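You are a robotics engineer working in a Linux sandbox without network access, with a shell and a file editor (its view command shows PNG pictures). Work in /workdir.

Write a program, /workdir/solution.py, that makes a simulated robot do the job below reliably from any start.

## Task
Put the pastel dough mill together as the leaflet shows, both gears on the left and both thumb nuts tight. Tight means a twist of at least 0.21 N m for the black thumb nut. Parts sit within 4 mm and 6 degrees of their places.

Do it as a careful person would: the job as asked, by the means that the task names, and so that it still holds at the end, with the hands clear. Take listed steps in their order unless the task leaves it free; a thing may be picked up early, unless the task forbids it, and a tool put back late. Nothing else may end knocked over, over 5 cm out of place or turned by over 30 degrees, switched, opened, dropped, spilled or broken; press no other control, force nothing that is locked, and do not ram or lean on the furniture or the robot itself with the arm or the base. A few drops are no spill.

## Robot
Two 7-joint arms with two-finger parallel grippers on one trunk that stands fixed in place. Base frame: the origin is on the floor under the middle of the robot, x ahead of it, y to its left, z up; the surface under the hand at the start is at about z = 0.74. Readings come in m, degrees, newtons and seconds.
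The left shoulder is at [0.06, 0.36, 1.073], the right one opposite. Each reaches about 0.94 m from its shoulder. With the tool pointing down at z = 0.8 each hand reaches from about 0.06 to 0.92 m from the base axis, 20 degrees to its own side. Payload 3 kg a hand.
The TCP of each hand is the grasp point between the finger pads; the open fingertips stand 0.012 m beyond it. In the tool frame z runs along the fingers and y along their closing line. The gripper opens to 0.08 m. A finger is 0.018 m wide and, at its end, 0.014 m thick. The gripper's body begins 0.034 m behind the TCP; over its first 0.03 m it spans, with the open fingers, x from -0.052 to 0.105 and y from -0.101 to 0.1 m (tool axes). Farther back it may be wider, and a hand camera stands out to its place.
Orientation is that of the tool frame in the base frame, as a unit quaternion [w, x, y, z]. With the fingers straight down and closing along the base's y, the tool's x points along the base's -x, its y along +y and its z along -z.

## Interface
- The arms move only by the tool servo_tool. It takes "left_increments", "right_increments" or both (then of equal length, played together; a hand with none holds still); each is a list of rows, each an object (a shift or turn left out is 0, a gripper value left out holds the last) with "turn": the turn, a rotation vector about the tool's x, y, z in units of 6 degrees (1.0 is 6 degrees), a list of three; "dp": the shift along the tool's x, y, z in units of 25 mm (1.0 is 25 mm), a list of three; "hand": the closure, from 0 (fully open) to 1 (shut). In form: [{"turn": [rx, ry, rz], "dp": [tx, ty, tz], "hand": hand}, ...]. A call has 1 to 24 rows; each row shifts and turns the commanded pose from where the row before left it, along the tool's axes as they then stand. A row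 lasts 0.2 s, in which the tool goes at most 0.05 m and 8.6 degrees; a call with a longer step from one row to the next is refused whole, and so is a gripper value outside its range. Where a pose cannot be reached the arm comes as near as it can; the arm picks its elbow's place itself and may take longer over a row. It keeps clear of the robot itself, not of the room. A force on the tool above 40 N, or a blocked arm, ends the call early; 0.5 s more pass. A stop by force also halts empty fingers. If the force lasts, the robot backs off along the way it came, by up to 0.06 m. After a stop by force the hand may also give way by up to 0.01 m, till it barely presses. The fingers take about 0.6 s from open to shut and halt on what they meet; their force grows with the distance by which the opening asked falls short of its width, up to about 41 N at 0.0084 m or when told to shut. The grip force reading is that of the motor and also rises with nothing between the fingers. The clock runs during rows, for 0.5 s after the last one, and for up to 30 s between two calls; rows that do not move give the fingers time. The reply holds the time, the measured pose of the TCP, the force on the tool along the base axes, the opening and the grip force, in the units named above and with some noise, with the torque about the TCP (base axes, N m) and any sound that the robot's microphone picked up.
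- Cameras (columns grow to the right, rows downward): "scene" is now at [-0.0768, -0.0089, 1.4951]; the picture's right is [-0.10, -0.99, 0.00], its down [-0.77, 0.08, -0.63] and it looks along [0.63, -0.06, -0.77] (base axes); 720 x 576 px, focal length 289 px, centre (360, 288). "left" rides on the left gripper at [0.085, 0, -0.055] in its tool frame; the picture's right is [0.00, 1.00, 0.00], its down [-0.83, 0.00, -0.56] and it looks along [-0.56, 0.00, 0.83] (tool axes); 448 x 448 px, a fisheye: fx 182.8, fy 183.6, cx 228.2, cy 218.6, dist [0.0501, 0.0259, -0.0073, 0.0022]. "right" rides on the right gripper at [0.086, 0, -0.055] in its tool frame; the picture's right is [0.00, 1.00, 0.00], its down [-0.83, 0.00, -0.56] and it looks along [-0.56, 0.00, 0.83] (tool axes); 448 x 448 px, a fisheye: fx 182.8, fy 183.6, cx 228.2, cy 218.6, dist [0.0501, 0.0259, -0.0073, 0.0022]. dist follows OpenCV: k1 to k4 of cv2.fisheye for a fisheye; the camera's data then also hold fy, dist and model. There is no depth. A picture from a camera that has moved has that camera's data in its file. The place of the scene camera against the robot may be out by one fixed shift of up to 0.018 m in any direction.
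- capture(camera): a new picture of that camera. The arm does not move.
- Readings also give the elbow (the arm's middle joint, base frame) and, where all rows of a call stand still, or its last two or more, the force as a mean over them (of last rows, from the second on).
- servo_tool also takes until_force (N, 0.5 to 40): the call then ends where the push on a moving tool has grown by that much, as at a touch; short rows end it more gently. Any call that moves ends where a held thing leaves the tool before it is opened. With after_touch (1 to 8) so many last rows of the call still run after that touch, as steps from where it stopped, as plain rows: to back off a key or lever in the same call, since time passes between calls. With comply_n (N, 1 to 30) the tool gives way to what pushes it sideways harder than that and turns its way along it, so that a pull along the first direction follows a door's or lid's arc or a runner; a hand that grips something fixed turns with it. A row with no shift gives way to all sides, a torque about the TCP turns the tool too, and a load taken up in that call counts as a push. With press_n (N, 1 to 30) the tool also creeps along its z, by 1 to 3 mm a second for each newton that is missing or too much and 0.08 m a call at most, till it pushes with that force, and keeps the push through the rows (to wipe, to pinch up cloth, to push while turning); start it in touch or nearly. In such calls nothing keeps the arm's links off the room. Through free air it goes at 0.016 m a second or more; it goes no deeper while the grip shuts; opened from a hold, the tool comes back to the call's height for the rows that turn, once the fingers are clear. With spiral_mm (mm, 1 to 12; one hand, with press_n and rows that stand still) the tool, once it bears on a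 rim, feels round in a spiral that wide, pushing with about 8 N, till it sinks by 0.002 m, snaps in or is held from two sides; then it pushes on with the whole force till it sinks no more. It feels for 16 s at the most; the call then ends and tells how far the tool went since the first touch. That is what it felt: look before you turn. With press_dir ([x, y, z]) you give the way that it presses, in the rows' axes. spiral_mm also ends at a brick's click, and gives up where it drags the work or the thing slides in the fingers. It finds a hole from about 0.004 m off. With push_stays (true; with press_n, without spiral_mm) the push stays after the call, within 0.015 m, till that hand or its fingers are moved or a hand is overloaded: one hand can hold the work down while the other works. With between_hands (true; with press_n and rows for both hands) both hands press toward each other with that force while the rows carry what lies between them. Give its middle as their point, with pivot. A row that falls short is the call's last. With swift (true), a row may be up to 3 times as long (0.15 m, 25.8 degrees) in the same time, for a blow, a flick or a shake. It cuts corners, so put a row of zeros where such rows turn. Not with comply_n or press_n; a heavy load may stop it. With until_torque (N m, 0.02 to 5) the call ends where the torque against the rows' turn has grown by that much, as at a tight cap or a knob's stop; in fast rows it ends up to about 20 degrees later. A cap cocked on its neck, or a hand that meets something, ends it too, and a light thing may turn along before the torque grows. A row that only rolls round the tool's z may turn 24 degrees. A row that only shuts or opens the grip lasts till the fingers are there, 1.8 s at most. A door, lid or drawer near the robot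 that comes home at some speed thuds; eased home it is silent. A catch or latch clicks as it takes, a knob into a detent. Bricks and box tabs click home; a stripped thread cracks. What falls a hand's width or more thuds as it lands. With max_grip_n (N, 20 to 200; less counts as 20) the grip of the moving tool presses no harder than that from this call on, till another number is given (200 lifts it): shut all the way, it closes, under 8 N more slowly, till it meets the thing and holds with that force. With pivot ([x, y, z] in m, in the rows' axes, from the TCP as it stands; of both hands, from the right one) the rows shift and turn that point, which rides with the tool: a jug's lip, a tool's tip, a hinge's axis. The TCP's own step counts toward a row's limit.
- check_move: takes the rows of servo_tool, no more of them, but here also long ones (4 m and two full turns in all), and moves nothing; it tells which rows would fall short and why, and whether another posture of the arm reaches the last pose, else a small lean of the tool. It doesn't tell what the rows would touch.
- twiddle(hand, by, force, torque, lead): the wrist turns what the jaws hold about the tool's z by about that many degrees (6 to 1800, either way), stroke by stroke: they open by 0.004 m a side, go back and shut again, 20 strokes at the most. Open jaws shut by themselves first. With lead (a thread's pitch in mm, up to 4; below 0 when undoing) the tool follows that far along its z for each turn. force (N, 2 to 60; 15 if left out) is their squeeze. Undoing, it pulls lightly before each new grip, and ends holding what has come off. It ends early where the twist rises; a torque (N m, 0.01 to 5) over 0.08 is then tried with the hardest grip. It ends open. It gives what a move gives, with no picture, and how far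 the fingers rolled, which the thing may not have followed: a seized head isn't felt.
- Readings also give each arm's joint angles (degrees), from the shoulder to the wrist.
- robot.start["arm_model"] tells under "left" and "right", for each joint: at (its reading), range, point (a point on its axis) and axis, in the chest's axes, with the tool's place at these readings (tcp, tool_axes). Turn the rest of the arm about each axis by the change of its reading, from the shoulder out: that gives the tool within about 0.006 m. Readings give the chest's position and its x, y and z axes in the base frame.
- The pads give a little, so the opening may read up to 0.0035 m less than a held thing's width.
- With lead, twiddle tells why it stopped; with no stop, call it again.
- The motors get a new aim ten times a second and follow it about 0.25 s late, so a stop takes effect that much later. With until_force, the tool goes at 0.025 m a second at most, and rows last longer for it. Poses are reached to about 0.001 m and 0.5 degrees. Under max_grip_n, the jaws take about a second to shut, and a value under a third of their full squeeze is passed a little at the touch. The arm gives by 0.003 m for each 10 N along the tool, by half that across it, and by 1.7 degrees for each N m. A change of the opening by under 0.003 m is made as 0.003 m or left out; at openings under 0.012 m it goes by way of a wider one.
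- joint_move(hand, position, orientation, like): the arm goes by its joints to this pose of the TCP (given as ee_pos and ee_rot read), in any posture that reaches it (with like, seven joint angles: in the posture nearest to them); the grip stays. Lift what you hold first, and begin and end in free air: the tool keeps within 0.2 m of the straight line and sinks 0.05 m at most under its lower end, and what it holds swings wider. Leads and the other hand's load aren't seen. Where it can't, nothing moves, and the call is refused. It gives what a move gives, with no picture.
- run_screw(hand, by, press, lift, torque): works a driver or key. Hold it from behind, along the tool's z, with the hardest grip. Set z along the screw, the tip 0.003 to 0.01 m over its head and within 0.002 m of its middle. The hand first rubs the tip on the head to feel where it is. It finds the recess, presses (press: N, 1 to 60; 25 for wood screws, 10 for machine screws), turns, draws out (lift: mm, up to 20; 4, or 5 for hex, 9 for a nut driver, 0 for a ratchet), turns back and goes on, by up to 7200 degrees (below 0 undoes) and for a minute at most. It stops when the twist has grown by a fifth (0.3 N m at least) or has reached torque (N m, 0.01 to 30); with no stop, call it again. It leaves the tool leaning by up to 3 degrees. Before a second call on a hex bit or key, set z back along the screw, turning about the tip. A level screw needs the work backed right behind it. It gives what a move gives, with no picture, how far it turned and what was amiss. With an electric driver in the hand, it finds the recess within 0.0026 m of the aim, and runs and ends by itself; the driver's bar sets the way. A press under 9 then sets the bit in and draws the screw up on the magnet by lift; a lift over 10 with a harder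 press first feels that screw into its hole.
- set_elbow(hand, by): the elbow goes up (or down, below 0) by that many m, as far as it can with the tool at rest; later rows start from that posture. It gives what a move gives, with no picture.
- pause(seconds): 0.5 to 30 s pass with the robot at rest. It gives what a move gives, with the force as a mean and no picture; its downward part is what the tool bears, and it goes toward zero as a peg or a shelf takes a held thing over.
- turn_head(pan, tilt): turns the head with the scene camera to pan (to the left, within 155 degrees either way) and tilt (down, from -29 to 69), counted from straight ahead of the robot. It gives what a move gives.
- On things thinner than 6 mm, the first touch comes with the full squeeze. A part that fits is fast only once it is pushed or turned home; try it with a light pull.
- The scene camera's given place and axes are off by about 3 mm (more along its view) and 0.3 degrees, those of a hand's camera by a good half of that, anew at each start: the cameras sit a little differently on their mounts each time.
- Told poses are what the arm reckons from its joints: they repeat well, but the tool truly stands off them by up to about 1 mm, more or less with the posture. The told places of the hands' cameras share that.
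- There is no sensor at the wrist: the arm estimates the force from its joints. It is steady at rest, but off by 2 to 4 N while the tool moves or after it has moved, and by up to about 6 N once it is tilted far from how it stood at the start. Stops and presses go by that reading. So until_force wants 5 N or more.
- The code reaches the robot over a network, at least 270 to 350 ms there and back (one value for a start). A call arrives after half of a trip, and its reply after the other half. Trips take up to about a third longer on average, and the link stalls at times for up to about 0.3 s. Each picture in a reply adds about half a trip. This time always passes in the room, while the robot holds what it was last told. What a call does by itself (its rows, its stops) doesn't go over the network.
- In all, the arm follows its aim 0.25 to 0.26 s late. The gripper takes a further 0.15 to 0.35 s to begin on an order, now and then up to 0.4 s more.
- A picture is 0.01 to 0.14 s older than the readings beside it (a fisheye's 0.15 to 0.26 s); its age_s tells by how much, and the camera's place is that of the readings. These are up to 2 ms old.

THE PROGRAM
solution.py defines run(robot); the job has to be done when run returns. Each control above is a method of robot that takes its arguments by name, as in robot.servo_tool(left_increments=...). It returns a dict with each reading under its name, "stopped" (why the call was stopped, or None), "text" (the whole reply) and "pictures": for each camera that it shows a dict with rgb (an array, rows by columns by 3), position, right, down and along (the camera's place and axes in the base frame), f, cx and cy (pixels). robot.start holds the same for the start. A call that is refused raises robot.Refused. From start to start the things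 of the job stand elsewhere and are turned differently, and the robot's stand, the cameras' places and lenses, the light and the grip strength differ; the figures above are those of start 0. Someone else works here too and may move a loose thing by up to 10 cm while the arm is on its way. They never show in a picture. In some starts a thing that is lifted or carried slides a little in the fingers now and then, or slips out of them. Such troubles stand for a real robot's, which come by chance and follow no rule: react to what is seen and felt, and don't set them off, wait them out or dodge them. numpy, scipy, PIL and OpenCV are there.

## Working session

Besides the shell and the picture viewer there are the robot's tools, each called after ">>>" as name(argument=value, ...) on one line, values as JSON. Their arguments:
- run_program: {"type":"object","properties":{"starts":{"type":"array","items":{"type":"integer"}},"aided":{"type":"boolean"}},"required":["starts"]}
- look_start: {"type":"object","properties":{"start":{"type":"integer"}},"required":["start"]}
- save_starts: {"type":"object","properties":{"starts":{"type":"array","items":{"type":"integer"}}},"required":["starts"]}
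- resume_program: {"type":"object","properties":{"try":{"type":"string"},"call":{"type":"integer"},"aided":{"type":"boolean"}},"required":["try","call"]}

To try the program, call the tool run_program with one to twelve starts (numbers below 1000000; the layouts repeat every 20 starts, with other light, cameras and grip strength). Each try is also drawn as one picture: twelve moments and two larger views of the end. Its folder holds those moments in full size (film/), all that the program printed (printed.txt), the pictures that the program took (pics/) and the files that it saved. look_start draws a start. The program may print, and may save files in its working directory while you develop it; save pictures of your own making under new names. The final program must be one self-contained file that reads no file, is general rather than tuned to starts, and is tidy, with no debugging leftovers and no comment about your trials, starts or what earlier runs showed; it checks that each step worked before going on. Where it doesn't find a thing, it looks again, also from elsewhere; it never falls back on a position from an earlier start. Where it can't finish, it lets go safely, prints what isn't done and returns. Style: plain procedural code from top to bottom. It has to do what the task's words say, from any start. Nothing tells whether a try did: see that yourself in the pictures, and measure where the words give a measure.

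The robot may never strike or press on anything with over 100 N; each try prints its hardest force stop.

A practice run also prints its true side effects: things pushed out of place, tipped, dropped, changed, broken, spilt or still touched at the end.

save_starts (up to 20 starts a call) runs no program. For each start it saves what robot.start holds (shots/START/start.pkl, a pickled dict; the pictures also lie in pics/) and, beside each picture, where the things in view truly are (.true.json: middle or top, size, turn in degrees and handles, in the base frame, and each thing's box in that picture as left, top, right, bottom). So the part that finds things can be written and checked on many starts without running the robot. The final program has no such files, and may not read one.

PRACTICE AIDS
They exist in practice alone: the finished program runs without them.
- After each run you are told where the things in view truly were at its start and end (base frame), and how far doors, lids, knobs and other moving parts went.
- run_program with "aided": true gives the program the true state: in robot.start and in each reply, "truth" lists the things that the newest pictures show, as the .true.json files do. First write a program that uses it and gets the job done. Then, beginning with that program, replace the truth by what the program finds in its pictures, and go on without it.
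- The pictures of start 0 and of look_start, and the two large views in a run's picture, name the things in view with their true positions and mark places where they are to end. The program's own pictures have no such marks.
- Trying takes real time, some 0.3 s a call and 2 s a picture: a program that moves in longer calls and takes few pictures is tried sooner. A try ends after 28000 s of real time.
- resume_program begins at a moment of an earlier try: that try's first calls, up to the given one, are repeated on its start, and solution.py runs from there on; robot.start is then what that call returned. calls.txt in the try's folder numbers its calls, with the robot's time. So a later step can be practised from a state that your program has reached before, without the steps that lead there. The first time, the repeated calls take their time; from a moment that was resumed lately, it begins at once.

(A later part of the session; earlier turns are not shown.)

View /workdir/viz/a.png

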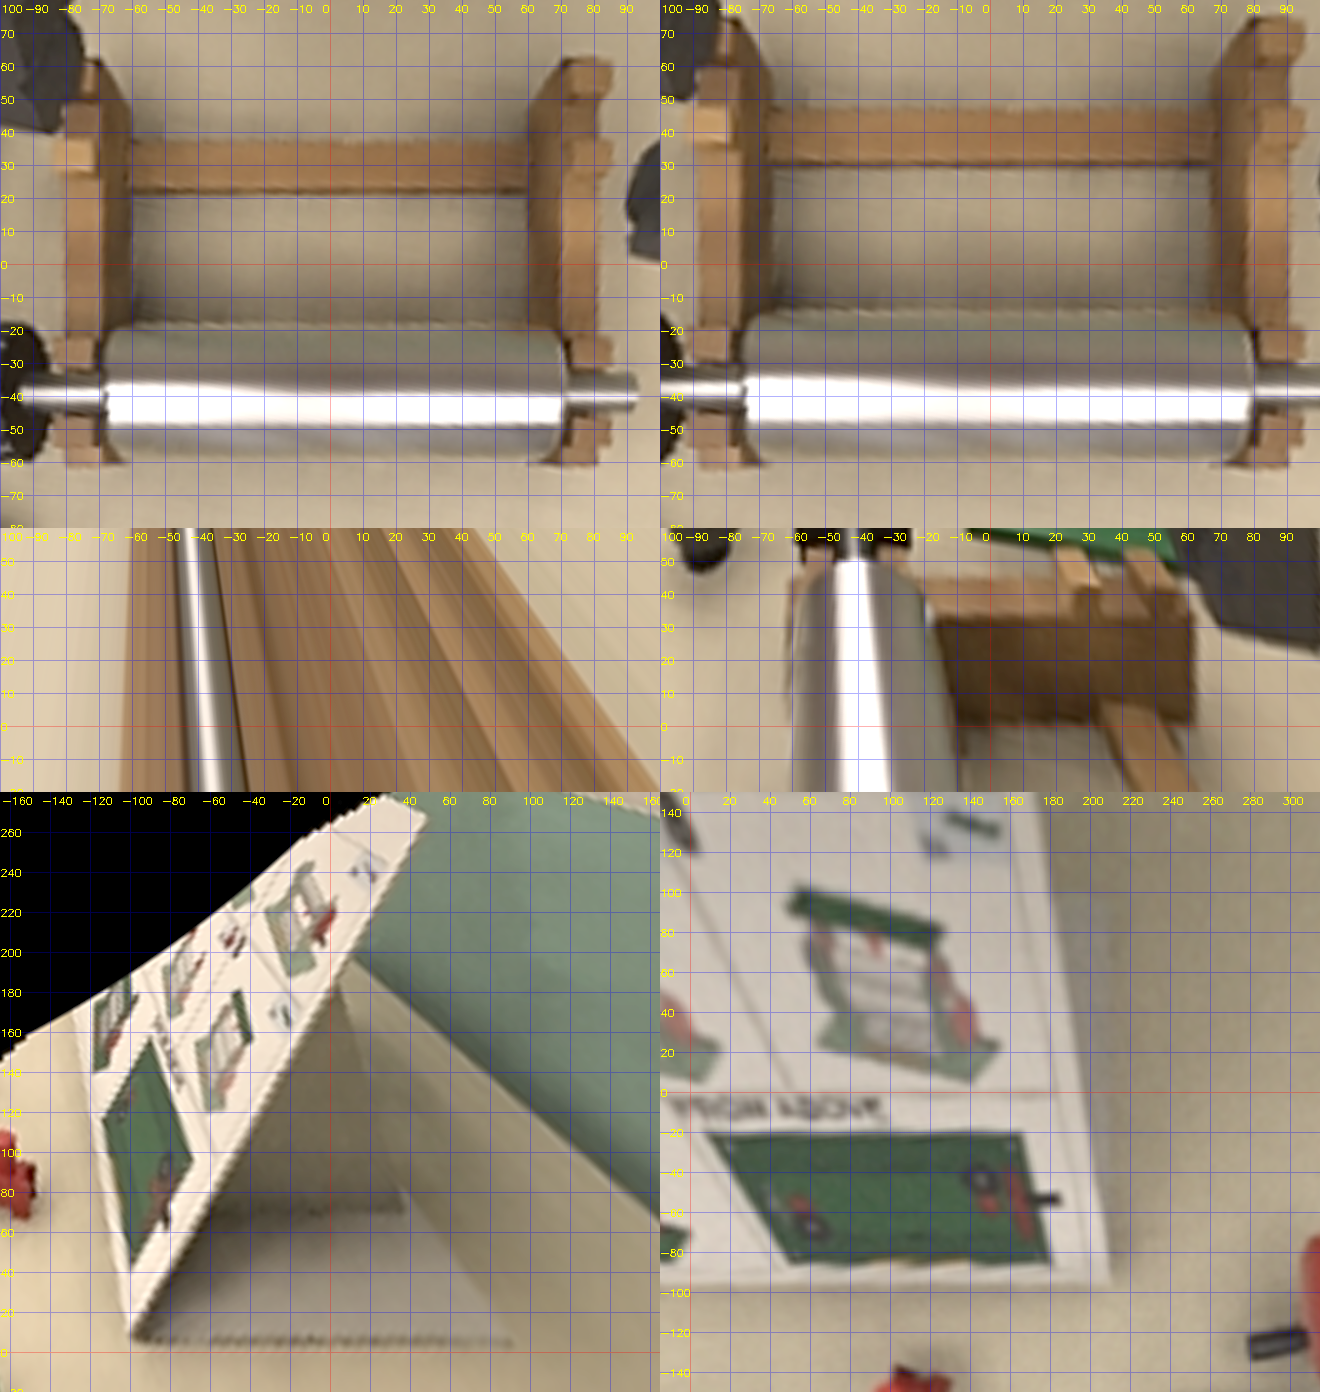

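```bash
cd /workdir && ls && ls dev runs && cat dev/lib.py
```

```text
dev
pics
runs
shots
solution.py
start0
viz
dev:
cam.py
fit.py
layouts.py
lib.py
show.py
t.py
t1.py
t2.py
x1.py
x2.py
x3.py
x4.py
x5.py
x6.py
x7.py

runs:
002_start1
003_start0
004_start0
005_start0
006_start0
006_start7
007_start0
008_start0
009_start0
import numpy as np, cv2, time, pickle
from scipy.spatial.transform import Rotation as Rot

def quat2R(q): return Rot.from_quat([q[1],q[2],q[3],q[0]]).as_matrix()
def R2quat(R):
    q=Rot.from_matrix(R).as_quat(); return [float(q[3]),float(q[0]),float(q[1]),float(q[2])]
def Rz(d): return Rot.from_euler('z',d,degrees=True).as_matrix()
def Ry(d): return Rot.from_euler('y',d,degrees=True).as_matrix()
def Rx(d): return Rot.from_euler('x',d,degrees=True).as_matrix()
DOWN=np.diag([-1.,1,-1])
S={}
def init(robot):
    S['robot']=robot; S['r']=robot.start; S['n']=0
def pose(h):
    r=S['r']; return np.array(r[h+'_ee_pos'],float), quat2R(r[h+'_ee_rot'])
def rows_to(p0,R0,p1,R1,step=0.04,turn=8.0):
    rv=Rot.from_matrix(R0.T@R1).as_rotvec()
    n=max(1,int(np.ceil(max(np.linalg.norm(p1-p0)/step,np.degrees(np.linalg.norm(rv))/turn))))
    rows=[];R=R0.copy()
    for i in range(n):
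        rows.append({'dp':[float(x) for x in R.T@(p1-p0)/n/0.025],'turn':[float(x) for x in np.degrees(rv)/n/6]})
        R=R@Rot.from_rotvec(rv/n).as_matrix()
    return rows
def servo(h,rows,**kw):
    r=S['robot'].servo_tool(**{h+'_increments':rows},**kw); S['r']=r
    if r['stopped']: print('STOP',r['stopped'])
    return r
def move(h,p,R=None,step=0.04,**kw):
    p0,R0=pose(h)
    if R is None: R=R0
    rows=rows_to(p0,R0,np.array(p,float),R,step)
    for i in range(0,len(rows),24):
        r=servo(h,rows[i:i+24],**kw)
        if r['stopped']: break
    p1,R1=pose(h)
    print('move',h,np.round(p,4),'err',np.round((p1-p)*1000,1),np.round(np.degrees(Rot.from_matrix(R.T@R1).as_rotvec()),2),'t',r['clock'],'F',r[h+'_wrist_force'],'pics',list(r.get('pictures',{}) or {}))
    return r
CAMP=np.array([0.085,0,-0.055]); CAMR=np.array([[0,1,0],[-0.8272,0,-0.5619],[-0.5619,0,0.8272]]).T
def look_pose(cam,target,down_hint):
    z=np.array(target,float)-cam; z/=np.linalg.norm(z)
    y=np.array(down_hint,float); y-=z*(y@z); y/=np.linalg.norm(y)
    x=np.cross(y,z)
    R=np.c_[x,y,z]@CAMR.T
    R=Rot.from_matrix(R).as_matrix()
    return np.array(cam)-R@CAMP,R
def snap(h,name):
    r=S['robot'].capture(camera=h)
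    pic=r['pictures'][h]
    pickle.dump({'pic':pic,'r':{k:v for k,v in {**S['r'],**r}.items() if k!='pictures'}},open(name+'.pkl','wb'))
    return pic

def pause(t=0.5):
    S['r']=S['robot'].pause(seconds=t); return S['r']
```

```bash
cd /workdir && cat dev/cam.py dev/fit.py dev/t1.py dev/t2.py
```

```text
import numpy as np, cv2, pickle
from scipy.spatial.transform import Rotation as Rot
def quat2R(q): return Rot.from_quat([q[1],q[2],q[3],q[0]]).as_matrix()
def Rz(d): return Rot.from_euler('z',d,degrees=True).as_matrix()
def Ry(d): return Rot.from_euler('y',d,degrees=True).as_matrix()
def Rx(d): return Rot.from_euler('x',d,degrees=True).as_matrix()
def camR(p):
    return Rot.from_matrix(np.c_[p['right'],p['down'],p['along']]).as_matrix()
def proj(p,X):
    X=(np.atleast_2d(X)-p['position'])@camR(p)
    if 'dist' in p:
        r=np.hypot(X[:,0],X[:,1])+1e-12; th=np.arctan2(r,X[:,2]); k=p['dist']; t2=th*th
        d=th*(1+t2*(k[0]+t2*(k[1]+t2*(k[2]+t2*k[3]))))/r
        return np.c_[p['f']*d*X[:,0]+p['cx'],p['fy']*d*X[:,1]+p['cy']]
    return np.c_[p['f']*X[:,0]/X[:,2]+p['cx'],p['f']*X[:,1]/X[:,2]+p['cy']]
def ray(p,uv):
    uv=np.atleast_2d(uv).astype(float)
    x=(uv[:,0]-p['cx'])/p['f']; y=(uv[:,1]-p['cy'])/p.get('fy',p['f'])
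    if 'dist' in p:
        d=np.hypot(x,y)+1e-12; th=d.copy(); k=p['dist']
        for _ in range(12):
            t2=th*th; th=d/(1+t2*(k[0]+t2*(k[1]+t2*(k[2]+t2*k[3]))))
        v=np.c_[np.sin(th)*x/d,np.sin(th)*y/d,np.cos(th)]
    else:
        v=np.c_[x,y,np.ones(len(x))]; v/=np.linalg.norm(v,axis=1)[:,None]
    return v@camR(p).T
def load(d,n): return pickle.load(open(f'{d}/{n}.pkl','rb'))
def ortho(p,o,ex,ey,xr,yr,ppm=4,grid=10,gam=True):
    """resample picture onto the plane o+x*ex+y*ey (mm); y drawn upward"""
    xs=np.arange(xr[0],xr[1],1/ppm); ys=np.arange(yr[1],yr[0],-1/ppm)
    X,Y=np.meshgrid(xs,ys)
    P=np.array(o)+X.reshape(-1,1)*np.array(ex)/1000+Y.reshape(-1,1)*np.array(ey)/1000
    uv=proj(p,P).astype(np.float32).reshape(len(ys),len(xs),2)
    im=cv2.remap(np.ascontiguousarray(p['rgb'][:,:,::-1]),uv[...,0],uv[...,1],cv2.INTER_CUBIC)
    if gam: im=np.clip(255*(im/220.)**0.75,0,255).astype(np.uint8)
    ov=im.copy()
    for x in range(int(np.ceil(xr[0]/grid))*grid,int(xr[1]),grid):
        u=int(round((x-xr[0])*ppm)); cv2.line(ov,(u,0),(u,len(ys)),(255,0,0) if x else (0,0,255),1)
    for y in range(int(np.ceil(yr[0]/grid))*grid,int(yr[1]),grid):
        v=int(round((yr[1]-y)*ppm)); cv2.line(ov,(0,v),(len(xs),v),(255,0,0) if y else (0,0,255),1)
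    im=cv2.addWeighted(im,0.7,ov,0.3,0)
    for x in range(int(np.ceil(xr[0]/grid))*grid,int(xr[1]),grid):
        cv2.putText(im,str(x),(int((x-xr[0])*ppm)-8,12),0,0.35,(0,255,255),1)
    for y in range(int(np.ceil(yr[0]/grid))*grid,int(yr[1]),grid):
        cv2.putText(im,str(y),(0,int((yr[1]-y)*ppm)+4),0,0.35,(0,255,255),1)
    return im
import sys; sys.path.insert(0,'dev')
from cam import *
from scipy.ndimage import map_coordinates
# primitives (mm): ('b',lo,hi) or ('c',axis,centre3(lo end),length,r) ; ('h',...) hole rims only
def B(x0,x1,y0,y1,z0,z1): return ('b',np.minimum([x0,y0,z0],[x1,y1,z1])*1.0,np.maximum([x0,y0,z0],[x1,y1,z1])*1.0)
def C(ax,c,lo,hi,r,kind='c'):
    a=np.zeros(3); o=[i for i in range(3) if i!=ax]; a[o]=c; a[ax]=min(lo,hi); return (kind,ax,a,abs(hi-lo),r)
def inside(M,P):
    out=np.zeros(len(P),bool)
    for m in M:
        if m[0]=='b': out|=np.all((P>m[1])&(P<m[2]),1)
        elif m[0]=='c':
            d=P-m[2]; t=d[:,m[1]]; out|=(t>0)&(t<m[3])&((d*d).sum(1)-t*t<m[4]**2)
    return out
def blocked(M,P,D,eps=0.08):
    out=np.zeros(len(P),bool); D=np.where(np.abs(D)<1e-9,1e-9,D)
    for m in M:
        if m[0]=='b':
            a=(m[1]+eps-P)/D; b=(m[2]-eps-P)/D
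            t0=np.minimum(a,b).max(1); t1=np.maximum(a,b).min(1)
        elif m[0]=='c':
            ax=m[1]; o=[i for i in range(3) if i!=ax]; q=P-m[2]
            a=(eps-q[:,ax])/D[:,ax]; b=(m[3]-eps-q[:,ax])/D[:,ax]
            A=(D[:,o]**2).sum(1); Bq=(q[:,o]*D[:,o]).sum(1); Cq=(q[:,o]**2).sum(1)-(m[4]-eps)**2
            dis=Bq*Bq-A*Cq; s=np.sqrt(np.maximum(dis,0))
            t0=np.maximum(np.minimum(a,b),(-Bq-s)/A); t1=np.minimum(np.maximum(a,b),(-Bq+s)/A)
        else: continue
        out|=(t1>np.maximum(t0,0))&(t0<1)
    return out
def samples(M,eye,counts=None,step=1.5):
    P=[];T=[];K=[];cn=[];k=0
    def num(L):
        n=counts[len(cn)] if counts else max(1,int(L/step)); cn.append(n); return n
    for m in M:
        if m[0]=='b':
            for ax in range(3):
                o=[i for i in range(3) if i!=ax]; n=num(m[2][ax]-m[1][ax]-1); f=(np.arange(n)+1)/(n+1)
                for i in (1,2):
                    for j in (1,2):
                        p=np.zeros((n,3)); p[:,ax]=m[1][ax]*(1-f)+m[2][ax]*f; p[:,o[0]]=m[i][o[0]]; p[:,o[1]]=m[j][o[1]]
                        P.append(p); T.append(np.tile(np.eye(3)[ax],(n,1))); K.append(np.full(n,0))
        else:
            ax=m[1]; o=[i for i in range(3) if i!=ax]; e=np.eye(3); n=num(6.28*m[4]); a=np.arange(n)*2*np.pi/n
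            rad=np.outer(np.cos(a),e[o[0]])+np.outer(np.sin(a),e[o[1]])
            for t in ((0,m[3]) if m[0]=='c' else (m[3],)):
                P.append(m[2]+t*e[ax]+m[4]*rad); T.append(np.cross(e[ax],rad)); K.append(np.full(n,1 if m[0]=='c' else 2))
            if m[0]=='c':
                q=(eye-m[2])[o]; dist=np.linalg.norm(q); n=num(m[3]-1); f=(np.arange(n)+1)/(n+1)
                for s in (-1,1):
                    a=np.arctan2(q[1],q[0])+s*np.arccos(min(1,m[4]/dist))
                    P.append(m[2]+np.outer(f*m[3],e[ax])+m[4]*(np.cos(a)*e[o[0]]+np.sin(a)*e[o[1]])); T.append(np.tile(e[ax],(n,1))); K.append(np.full(n,2))
    return np.vstack(P),np.vstack(T),np.concatenate(K),cn
def visible(M,P,T,K,eye):
    a=np.roll(T,1,1); b=np.roll(T,2,1)
    cnt=sum(inside(M,P+0.15*(i*a+j*b)).astype(int) for i in(-1,1) for j in(-1,1))
    ok=(K>0)|(cnt%2==1)
    ok[ok]=~blocked(M,P[ok],eye-P[ok])
    return ok
def feat(pic):
    im=pic['rgb'].astype(np.float32)
    im=cv2.GaussianBlur(im,(0,0),0.5)
    return im
def edge_search(F,uv,n,rng):
    s=np.arange(-rng-0.5,rng+0.51,0.25); t=np.c_[-n[:,1],n[:,0]]
    prof=0
    for o in (-0.8,0,0.8):
        X=(uv+o*t)[:,None,:]+s[None,:,None]*n[:,None,:]
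        prof=prof+cv2.remap(F,X[...,0].astype(np.float32),X[...,1].astype(np.float32),cv2.INTER_CUBIC)/3
    g=np.linalg.norm(prof[:,4:]-prof[:,:-4],axis=2); s=s[2:-2]
    pk=np.zeros_like(g,bool); pk[:,1:-1]=(g[:,1:-1]>=g[:,:-2])&(g[:,1:-1]>g[:,2:])
    sc=np.where(pk,g*np.exp(-0.5*(s/(0.6*rng))**2),0); i=np.clip(sc.argmax(1),1,len(s)-2); r=np.arange(len(g))
    den=g[r,i-1]-2*g[r,i]+g[r,i+1]
    d=s[i]+0.25*np.clip(0.5*(g[r,i-1]-g[r,i+1])/np.minimum(den,-1e-6),-1,1)
    return d,np.where(sc.max(1)>0,g[r,i],0)
def adj(pic,c):
    q=dict(pic); R=camR(pic); q['position']=pic['position']+R@c[:3]/1000; R=R@Rot.from_rotvec(np.radians(c[3:6])).as_matrix()
    q['right'],q['down'],q['along']=R.T; return q
def fit(build,par,free,views,sig={},rngs=(4,3,3,2,2,1.5,1.5,1.5),step=1.5,gmin=5):
    """build(par,i)->(M,R,t[m],pic) for view i"""
    par=dict(par); p0=dict(par); Fs=[feat(v) for v in views]
    for rng in rngs:
        J=[];r=[];W=[];info=[]
        for i,F in enumerate(Fs):
            M,R,t,pic=build(par,i); eye=(pic['position']-t)@R*1000
            P,T,K,cn=samples(M,eye,None,step); ok=visible(M,P,T,K,eye)
            uv=proj(pic,P[ok]@R.T/1000+t); tt=proj(pic,(P[ok]+0.1*T[ok])@R.T/1000+t)-uv; tt/=np.linalg.norm(tt,axis=1)[:,None]+1e-12
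            n=np.c_[-tt[:,1],tt[:,0]]
            d,g=edge_search(F,uv,n,rng)
            w=np.clip((g-gmin)/12,0,1)/(1+(d/(0.3*rng))**2)*(np.hypot(uv[:,0]-228,uv[:,1]-218)<200)
            if 'mask' in pic: w*=pic['mask'][np.clip(uv[:,1].astype(int),0,447),np.clip(uv[:,0].astype(int),0,447)]
            Ji=np.zeros((len(uv),len(free)))
            for k,f in enumerate(free):
                q=dict(par); q[f]+=0.02
                M2,R2,t2,pic2=build(q,i)
                P2=samples(M2,eye,cn,step)[0]
                Ji[:,k]=((proj(pic2,P2[ok]@R2.T/1000+t2)-uv)*n).sum(1)/0.02
            J.append(Ji);r.append(d);W.append(w); info.append((uv,n,d,w))
        J=np.vstack(J);r=np.concatenate(r);W=np.concatenate(W)/0.7**2
        pw=np.array([1/sig.get(f,5.)**2 for f in free])
        H=J.T@(J*W[:,None])+np.diag(pw)
        dx=np.linalg.solve(H,J.T@(W*r)+pw*np.array([p0[f]-par[f] for f in free]))
        for f,x in zip(free,dx): par[f]+=x
    sd=np.sqrt(np.diag(np.linalg.inv(H)))
    print('rms',np.sqrt((W*r*r).sum()/W.sum()),' '.join(f'{f}={par[f]:.2f}({s:.2f})' for f,s in zip(free,sd)))
    return par,info
def draw(views,info,out,size=520,nc=3):
    ims=[]
    for v,(uv,n,d,w) in zip(views,info):
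        c=(uv.min(0)+uv.max(0))/2; h=(uv.max(0)-uv.min(0)).max()/2+6; s=size/2/h
        A=np.array([[-s,0,size/2+s*c[0]],[0,-s,size/2+s*c[1]]])
        im=cv2.warpAffine(np.ascontiguousarray(v['rgb'][:,:,::-1]),A,(size,size),flags=cv2.INTER_CUBIC)
        im=np.clip(255*(im/220.)**0.7,0,255).astype(np.uint8)
        for p,ww in zip(uv@A[:,:2].T+A[:,2],w):
            cv2.circle(im,(int(p[0]*16),int(p[1]*16)),16,(255,0,0) if ww>0.2 else (255,0,255),-1,cv2.LINE_AA,4)
        ims.append(im)
    while len(ims)%nc: ims.append(ims[0]*0)
    cv2.imwrite(out,np.vstack([np.hstack(ims[i:i+nc]) for i in range(0,len(ims),nc)]))
import sys; sys.path.insert(0,'dev')
from fit import *
import fit as FT
d=sys.argv[1]; gam=float(sys.argv[2])
def feat(pic):
    im=pic['rgb'].astype(np.float32); im=128*(im/128)**gam/gam
    return cv2.GaussianBlur(im,(0,0),0.5)
FT.feat=feat
names=['fl%d'%i for i in range(16)]+['fr%d'%i for i in range(16)]
views=[load(d,n)['pic'] for n in names]
for h in (0,16):
    st=np.array([v['rgb'] for v in views[h:h+16]]).astype(float)
    m=np.ones((448,448),np.uint8)
    m[300:]=0; m[255:,:172]=0; m[255:,290:]=0
    for v in views[h:h+16]: v['mask']=m
F=pickle.load(open(d+'/F.pkl','rb'))
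def frame(p):
    M=[B(-p['bx'],p['bx'],-p['by'],p['by'],0,p['bz'])]
    for s in(-1,1):
        for t in(-1,1): M.append(B(t*p['v0'],t*p['v1'],s*p['u0'],s*p['u1'],p['bz'],p['top']))
        M.append(B(-p['v0'],p['v0'],s*p['u0'],s*p['u1'],p['bz'],p['sill']))
        M.append(C(2,[-s*p['sv'],s*p['su']],p['top'],p['st'],p['sr']))
        for t in(-1,1): M.append(C(2,[t*p['cx'],s*p['cy']],p['bz'],p['bz']+1,p['cr']))
    M.append(B(p['n0'],p['n1'],-p['ny'],p['ny'],p['bz'],p['nz']))
    return M
par=dict(x=F[0]*1000,y=F[1]*1000,yaw=0,bx=62,by=115,bz=6,v0=13.5,v1=31.5,u0=68,u1=81,top=126,sill=38,sv=22,su=75,st=143.5,sr=4,cx=51.5,cy=105,cr=3.5,n0=-61,n1=-58,ny=45,nz=20)
for h in 'LR':
    for k in range(6): par[h+str(k)]=0
def build(p,i):
    h='R' if i>=16 else 'L'
    return frame(p),Rz(p['yaw']),np.array([p['x'],p['y'],740])/1000,adj(views[i],np.array([p[h+str(k)] for k in range(6)]))
sig={h+str(k):(1.5 if k<3 else 0.2) for h in 'LR' for k in range(6)}
par,info=fit(build,par,['x','y','yaw'],views,{'x':50,'y':50},rngs=(20,16,12,8,6,4),step=6)
par,info=fit(build,par,list(par),views,sig,step=4,rngs=(4,3,2,1.5,1.5))
pickle.dump(par,open(d+'/par.pkl','wb'))
print([round(float(np.sqrt((w*dd*dd).sum()/w.sum())),2) for uv,n,dd,w in info])
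k=[7,8,9,10,12,29]
draw([views[i] for i in k],[info[i] for i in k],'viz/a.png')
import sys; sys.path.insert(0,'dev')
from fit import *
import os
d=sys.argv[1]; name=sys.argv[2]
cal=pickle.load(open(d+'/par.pkl','rb')); F=pickle.load(open(d+'/F.pkl','rb'))
h='L' if name in ('bottom bearing','spacer block','top bearing','flour pan') else 'R'
views=[adj(load(d,name.replace(' ','_')+str(i))['pic'],np.array([cal[h+str(k)] for k in range(6)])) for i in range(6 if h=='L' else 5)]
t=[t for t in pickle.load(open(d+'/truth.pkl','rb')) if t['name']==name and (h=='R' or t['centre'][0]<0.6 and t['centre'][1]-F[1]>0.2)][0]
print(t)
m=np.ones((448,448),np.uint8); m[300:]=0; m[255:,:172]=0; m[255:,290:]=0
for v in views: v['mask']=m
def block(p):
    M=[B(-p['a'],p['a'],-p['n'],p['n'],p['z0'],p['z1'])]
    for s in(-1,1):
        M.append(B(-p['a'],p['a'],s*p['n'],s*p['w'],0,p['h']))
        for t in(-1,1): M.append(B(t*p['g'],t*p['a'],s*p['w'],s*p['b'],0,p['h']))
    if 'r' in p: M.append(C(2,[0,0],p['h'],p['H'],p['r']))
    return M
par=dict(x=t['centre'][0]*1000,y=t['centre'][1]*1000,yaw=t['yaw'],dz=0)
fixed=[]
if name=='bottom bearing': par.update(a=10.5,n=7,w=12.5,g=7.5,b=18,h=22,z0=0,z1=12); f=block; fixed=['z0']
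if name=='spacer block': par.update(a=10.5,n=7,w=12.5,g=7.5,b=18,h=42,z0=5,z1=33); f=block
if name=='top bearing':
    par.update(a=10.5,n=7,w=12.5,g=7.5,b=18,h=19,z0=5,H=43,r=6.5); f=lambda p:block({**p,'z1':p['h']})
if name=='top plate':
    par.update(a=92,b=29,z0=14,z1=22,hu=75,R=8.5,su=75,sv=22,r=5)
    f=lambda p:[B(-p['a'],p['a'],-p['b'],p['b'],p['z0'],p['z1'])]+[C(2,[s*p['hu'],0],p['z0'],p['z1'],p['R'],'h') for s in(-1,1)]+[C(2,[s*p['su'],s*p['sv']],p['z0'],p['z1'],p['r'],'h') for s in(-1,1)]
if name=='black thumb nut':
    par.update(R=16,r=10,z0=10,H=25,hr=4); fixed=['yaw']
    f=lambda p:[C(2,[0,0],0,p['z0'],p['r']),C(2,[0,0],p['z0'],p['H'],p['R']),C(2,[0,0],0,p['H'],p['hr'],'h')]
if name=='flour pan':
    par.update(a=55,b=28,h=22,t=1.5,fl=1.5)
    f=lambda p:[B(-p['a'],p['a'],-p['b'],p['b'],0,p['fl'])]+[B(-p['a'],p['a'],s*p['b'],s*(p['b']-p['t']),0,p['h']) for s in(-1,1)]+[B(s*p['a'],s*(p['a']-p['t']),-p['b'],p['b'],0,p['h']) for s in(-1,1)]
if name=='plain roller':
    par.update(c=6.5,L=60,R=19,r=5,g0=-91,g1=-100,G=20,e=87,z=40)
    f=lambda p:[C(0,[0,p['z']],p['c']-p['L'],p['c']+p['L'],p['R']),C(0,[0,p['z']],p['c']+p['g0'],p['c']+p['e'],p['r']),C(0,[0,p['z']],p['c']+p['g0'],p['c']+p['g1'],p['G'])]; fixed=['c']
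if name=='hand wheel roller':
    par.update(c=-17,L=60,R=19,r=5,g0=-91,g1=-100,G=20,w0=92,w1=102,W=34,z=(t['centre'][2]-0.74)*1000,tilt=t['tilt'],k1=134,kr=6,ky=0,kz=-22,roll=0)
    f=lambda p:[C(0,[0,0],p['c']-p['L'],p['c']+p['L'],p['R']),C(0,[0,0],p['c']+p['g0'],p['c']+p['w0'],p['r']),C(0,[0,0],p['c']+p['g0'],p['c']+p['g1'],p['G']),C(0,[0,0],p['c']+p['w0'],p['c']+p['w1'],p['W']),C(0,[p['ky'],p['kz']],p['c']+p['w1'],p['c']+p['k1'],p['kr'])]; fixed=['c','roll']
    par['dz']=par['z']; fixed+=['z']
else: fixed+=['dz']
for a in sys.argv[3:]:
    k,v=a.split('='); par[k]=float(v)
def build(p,i): return f(p),Rz(p['yaw'])@Ry(-p.get('tilt',0)),np.array([p['x'],p['y'],740+p['dz']])/1000,views[i]
par,info=fit(build,par,[k for k in par if k not in fixed],views,{},step=1 if 'bearing' in name or 'block' in name else 2,rngs=(3,3,2,2,1.5,1.5,1.5,1.2),gmin=3)
draw(views,info,'viz/%s.png'%name.replace(' ','_'),size=440)
```

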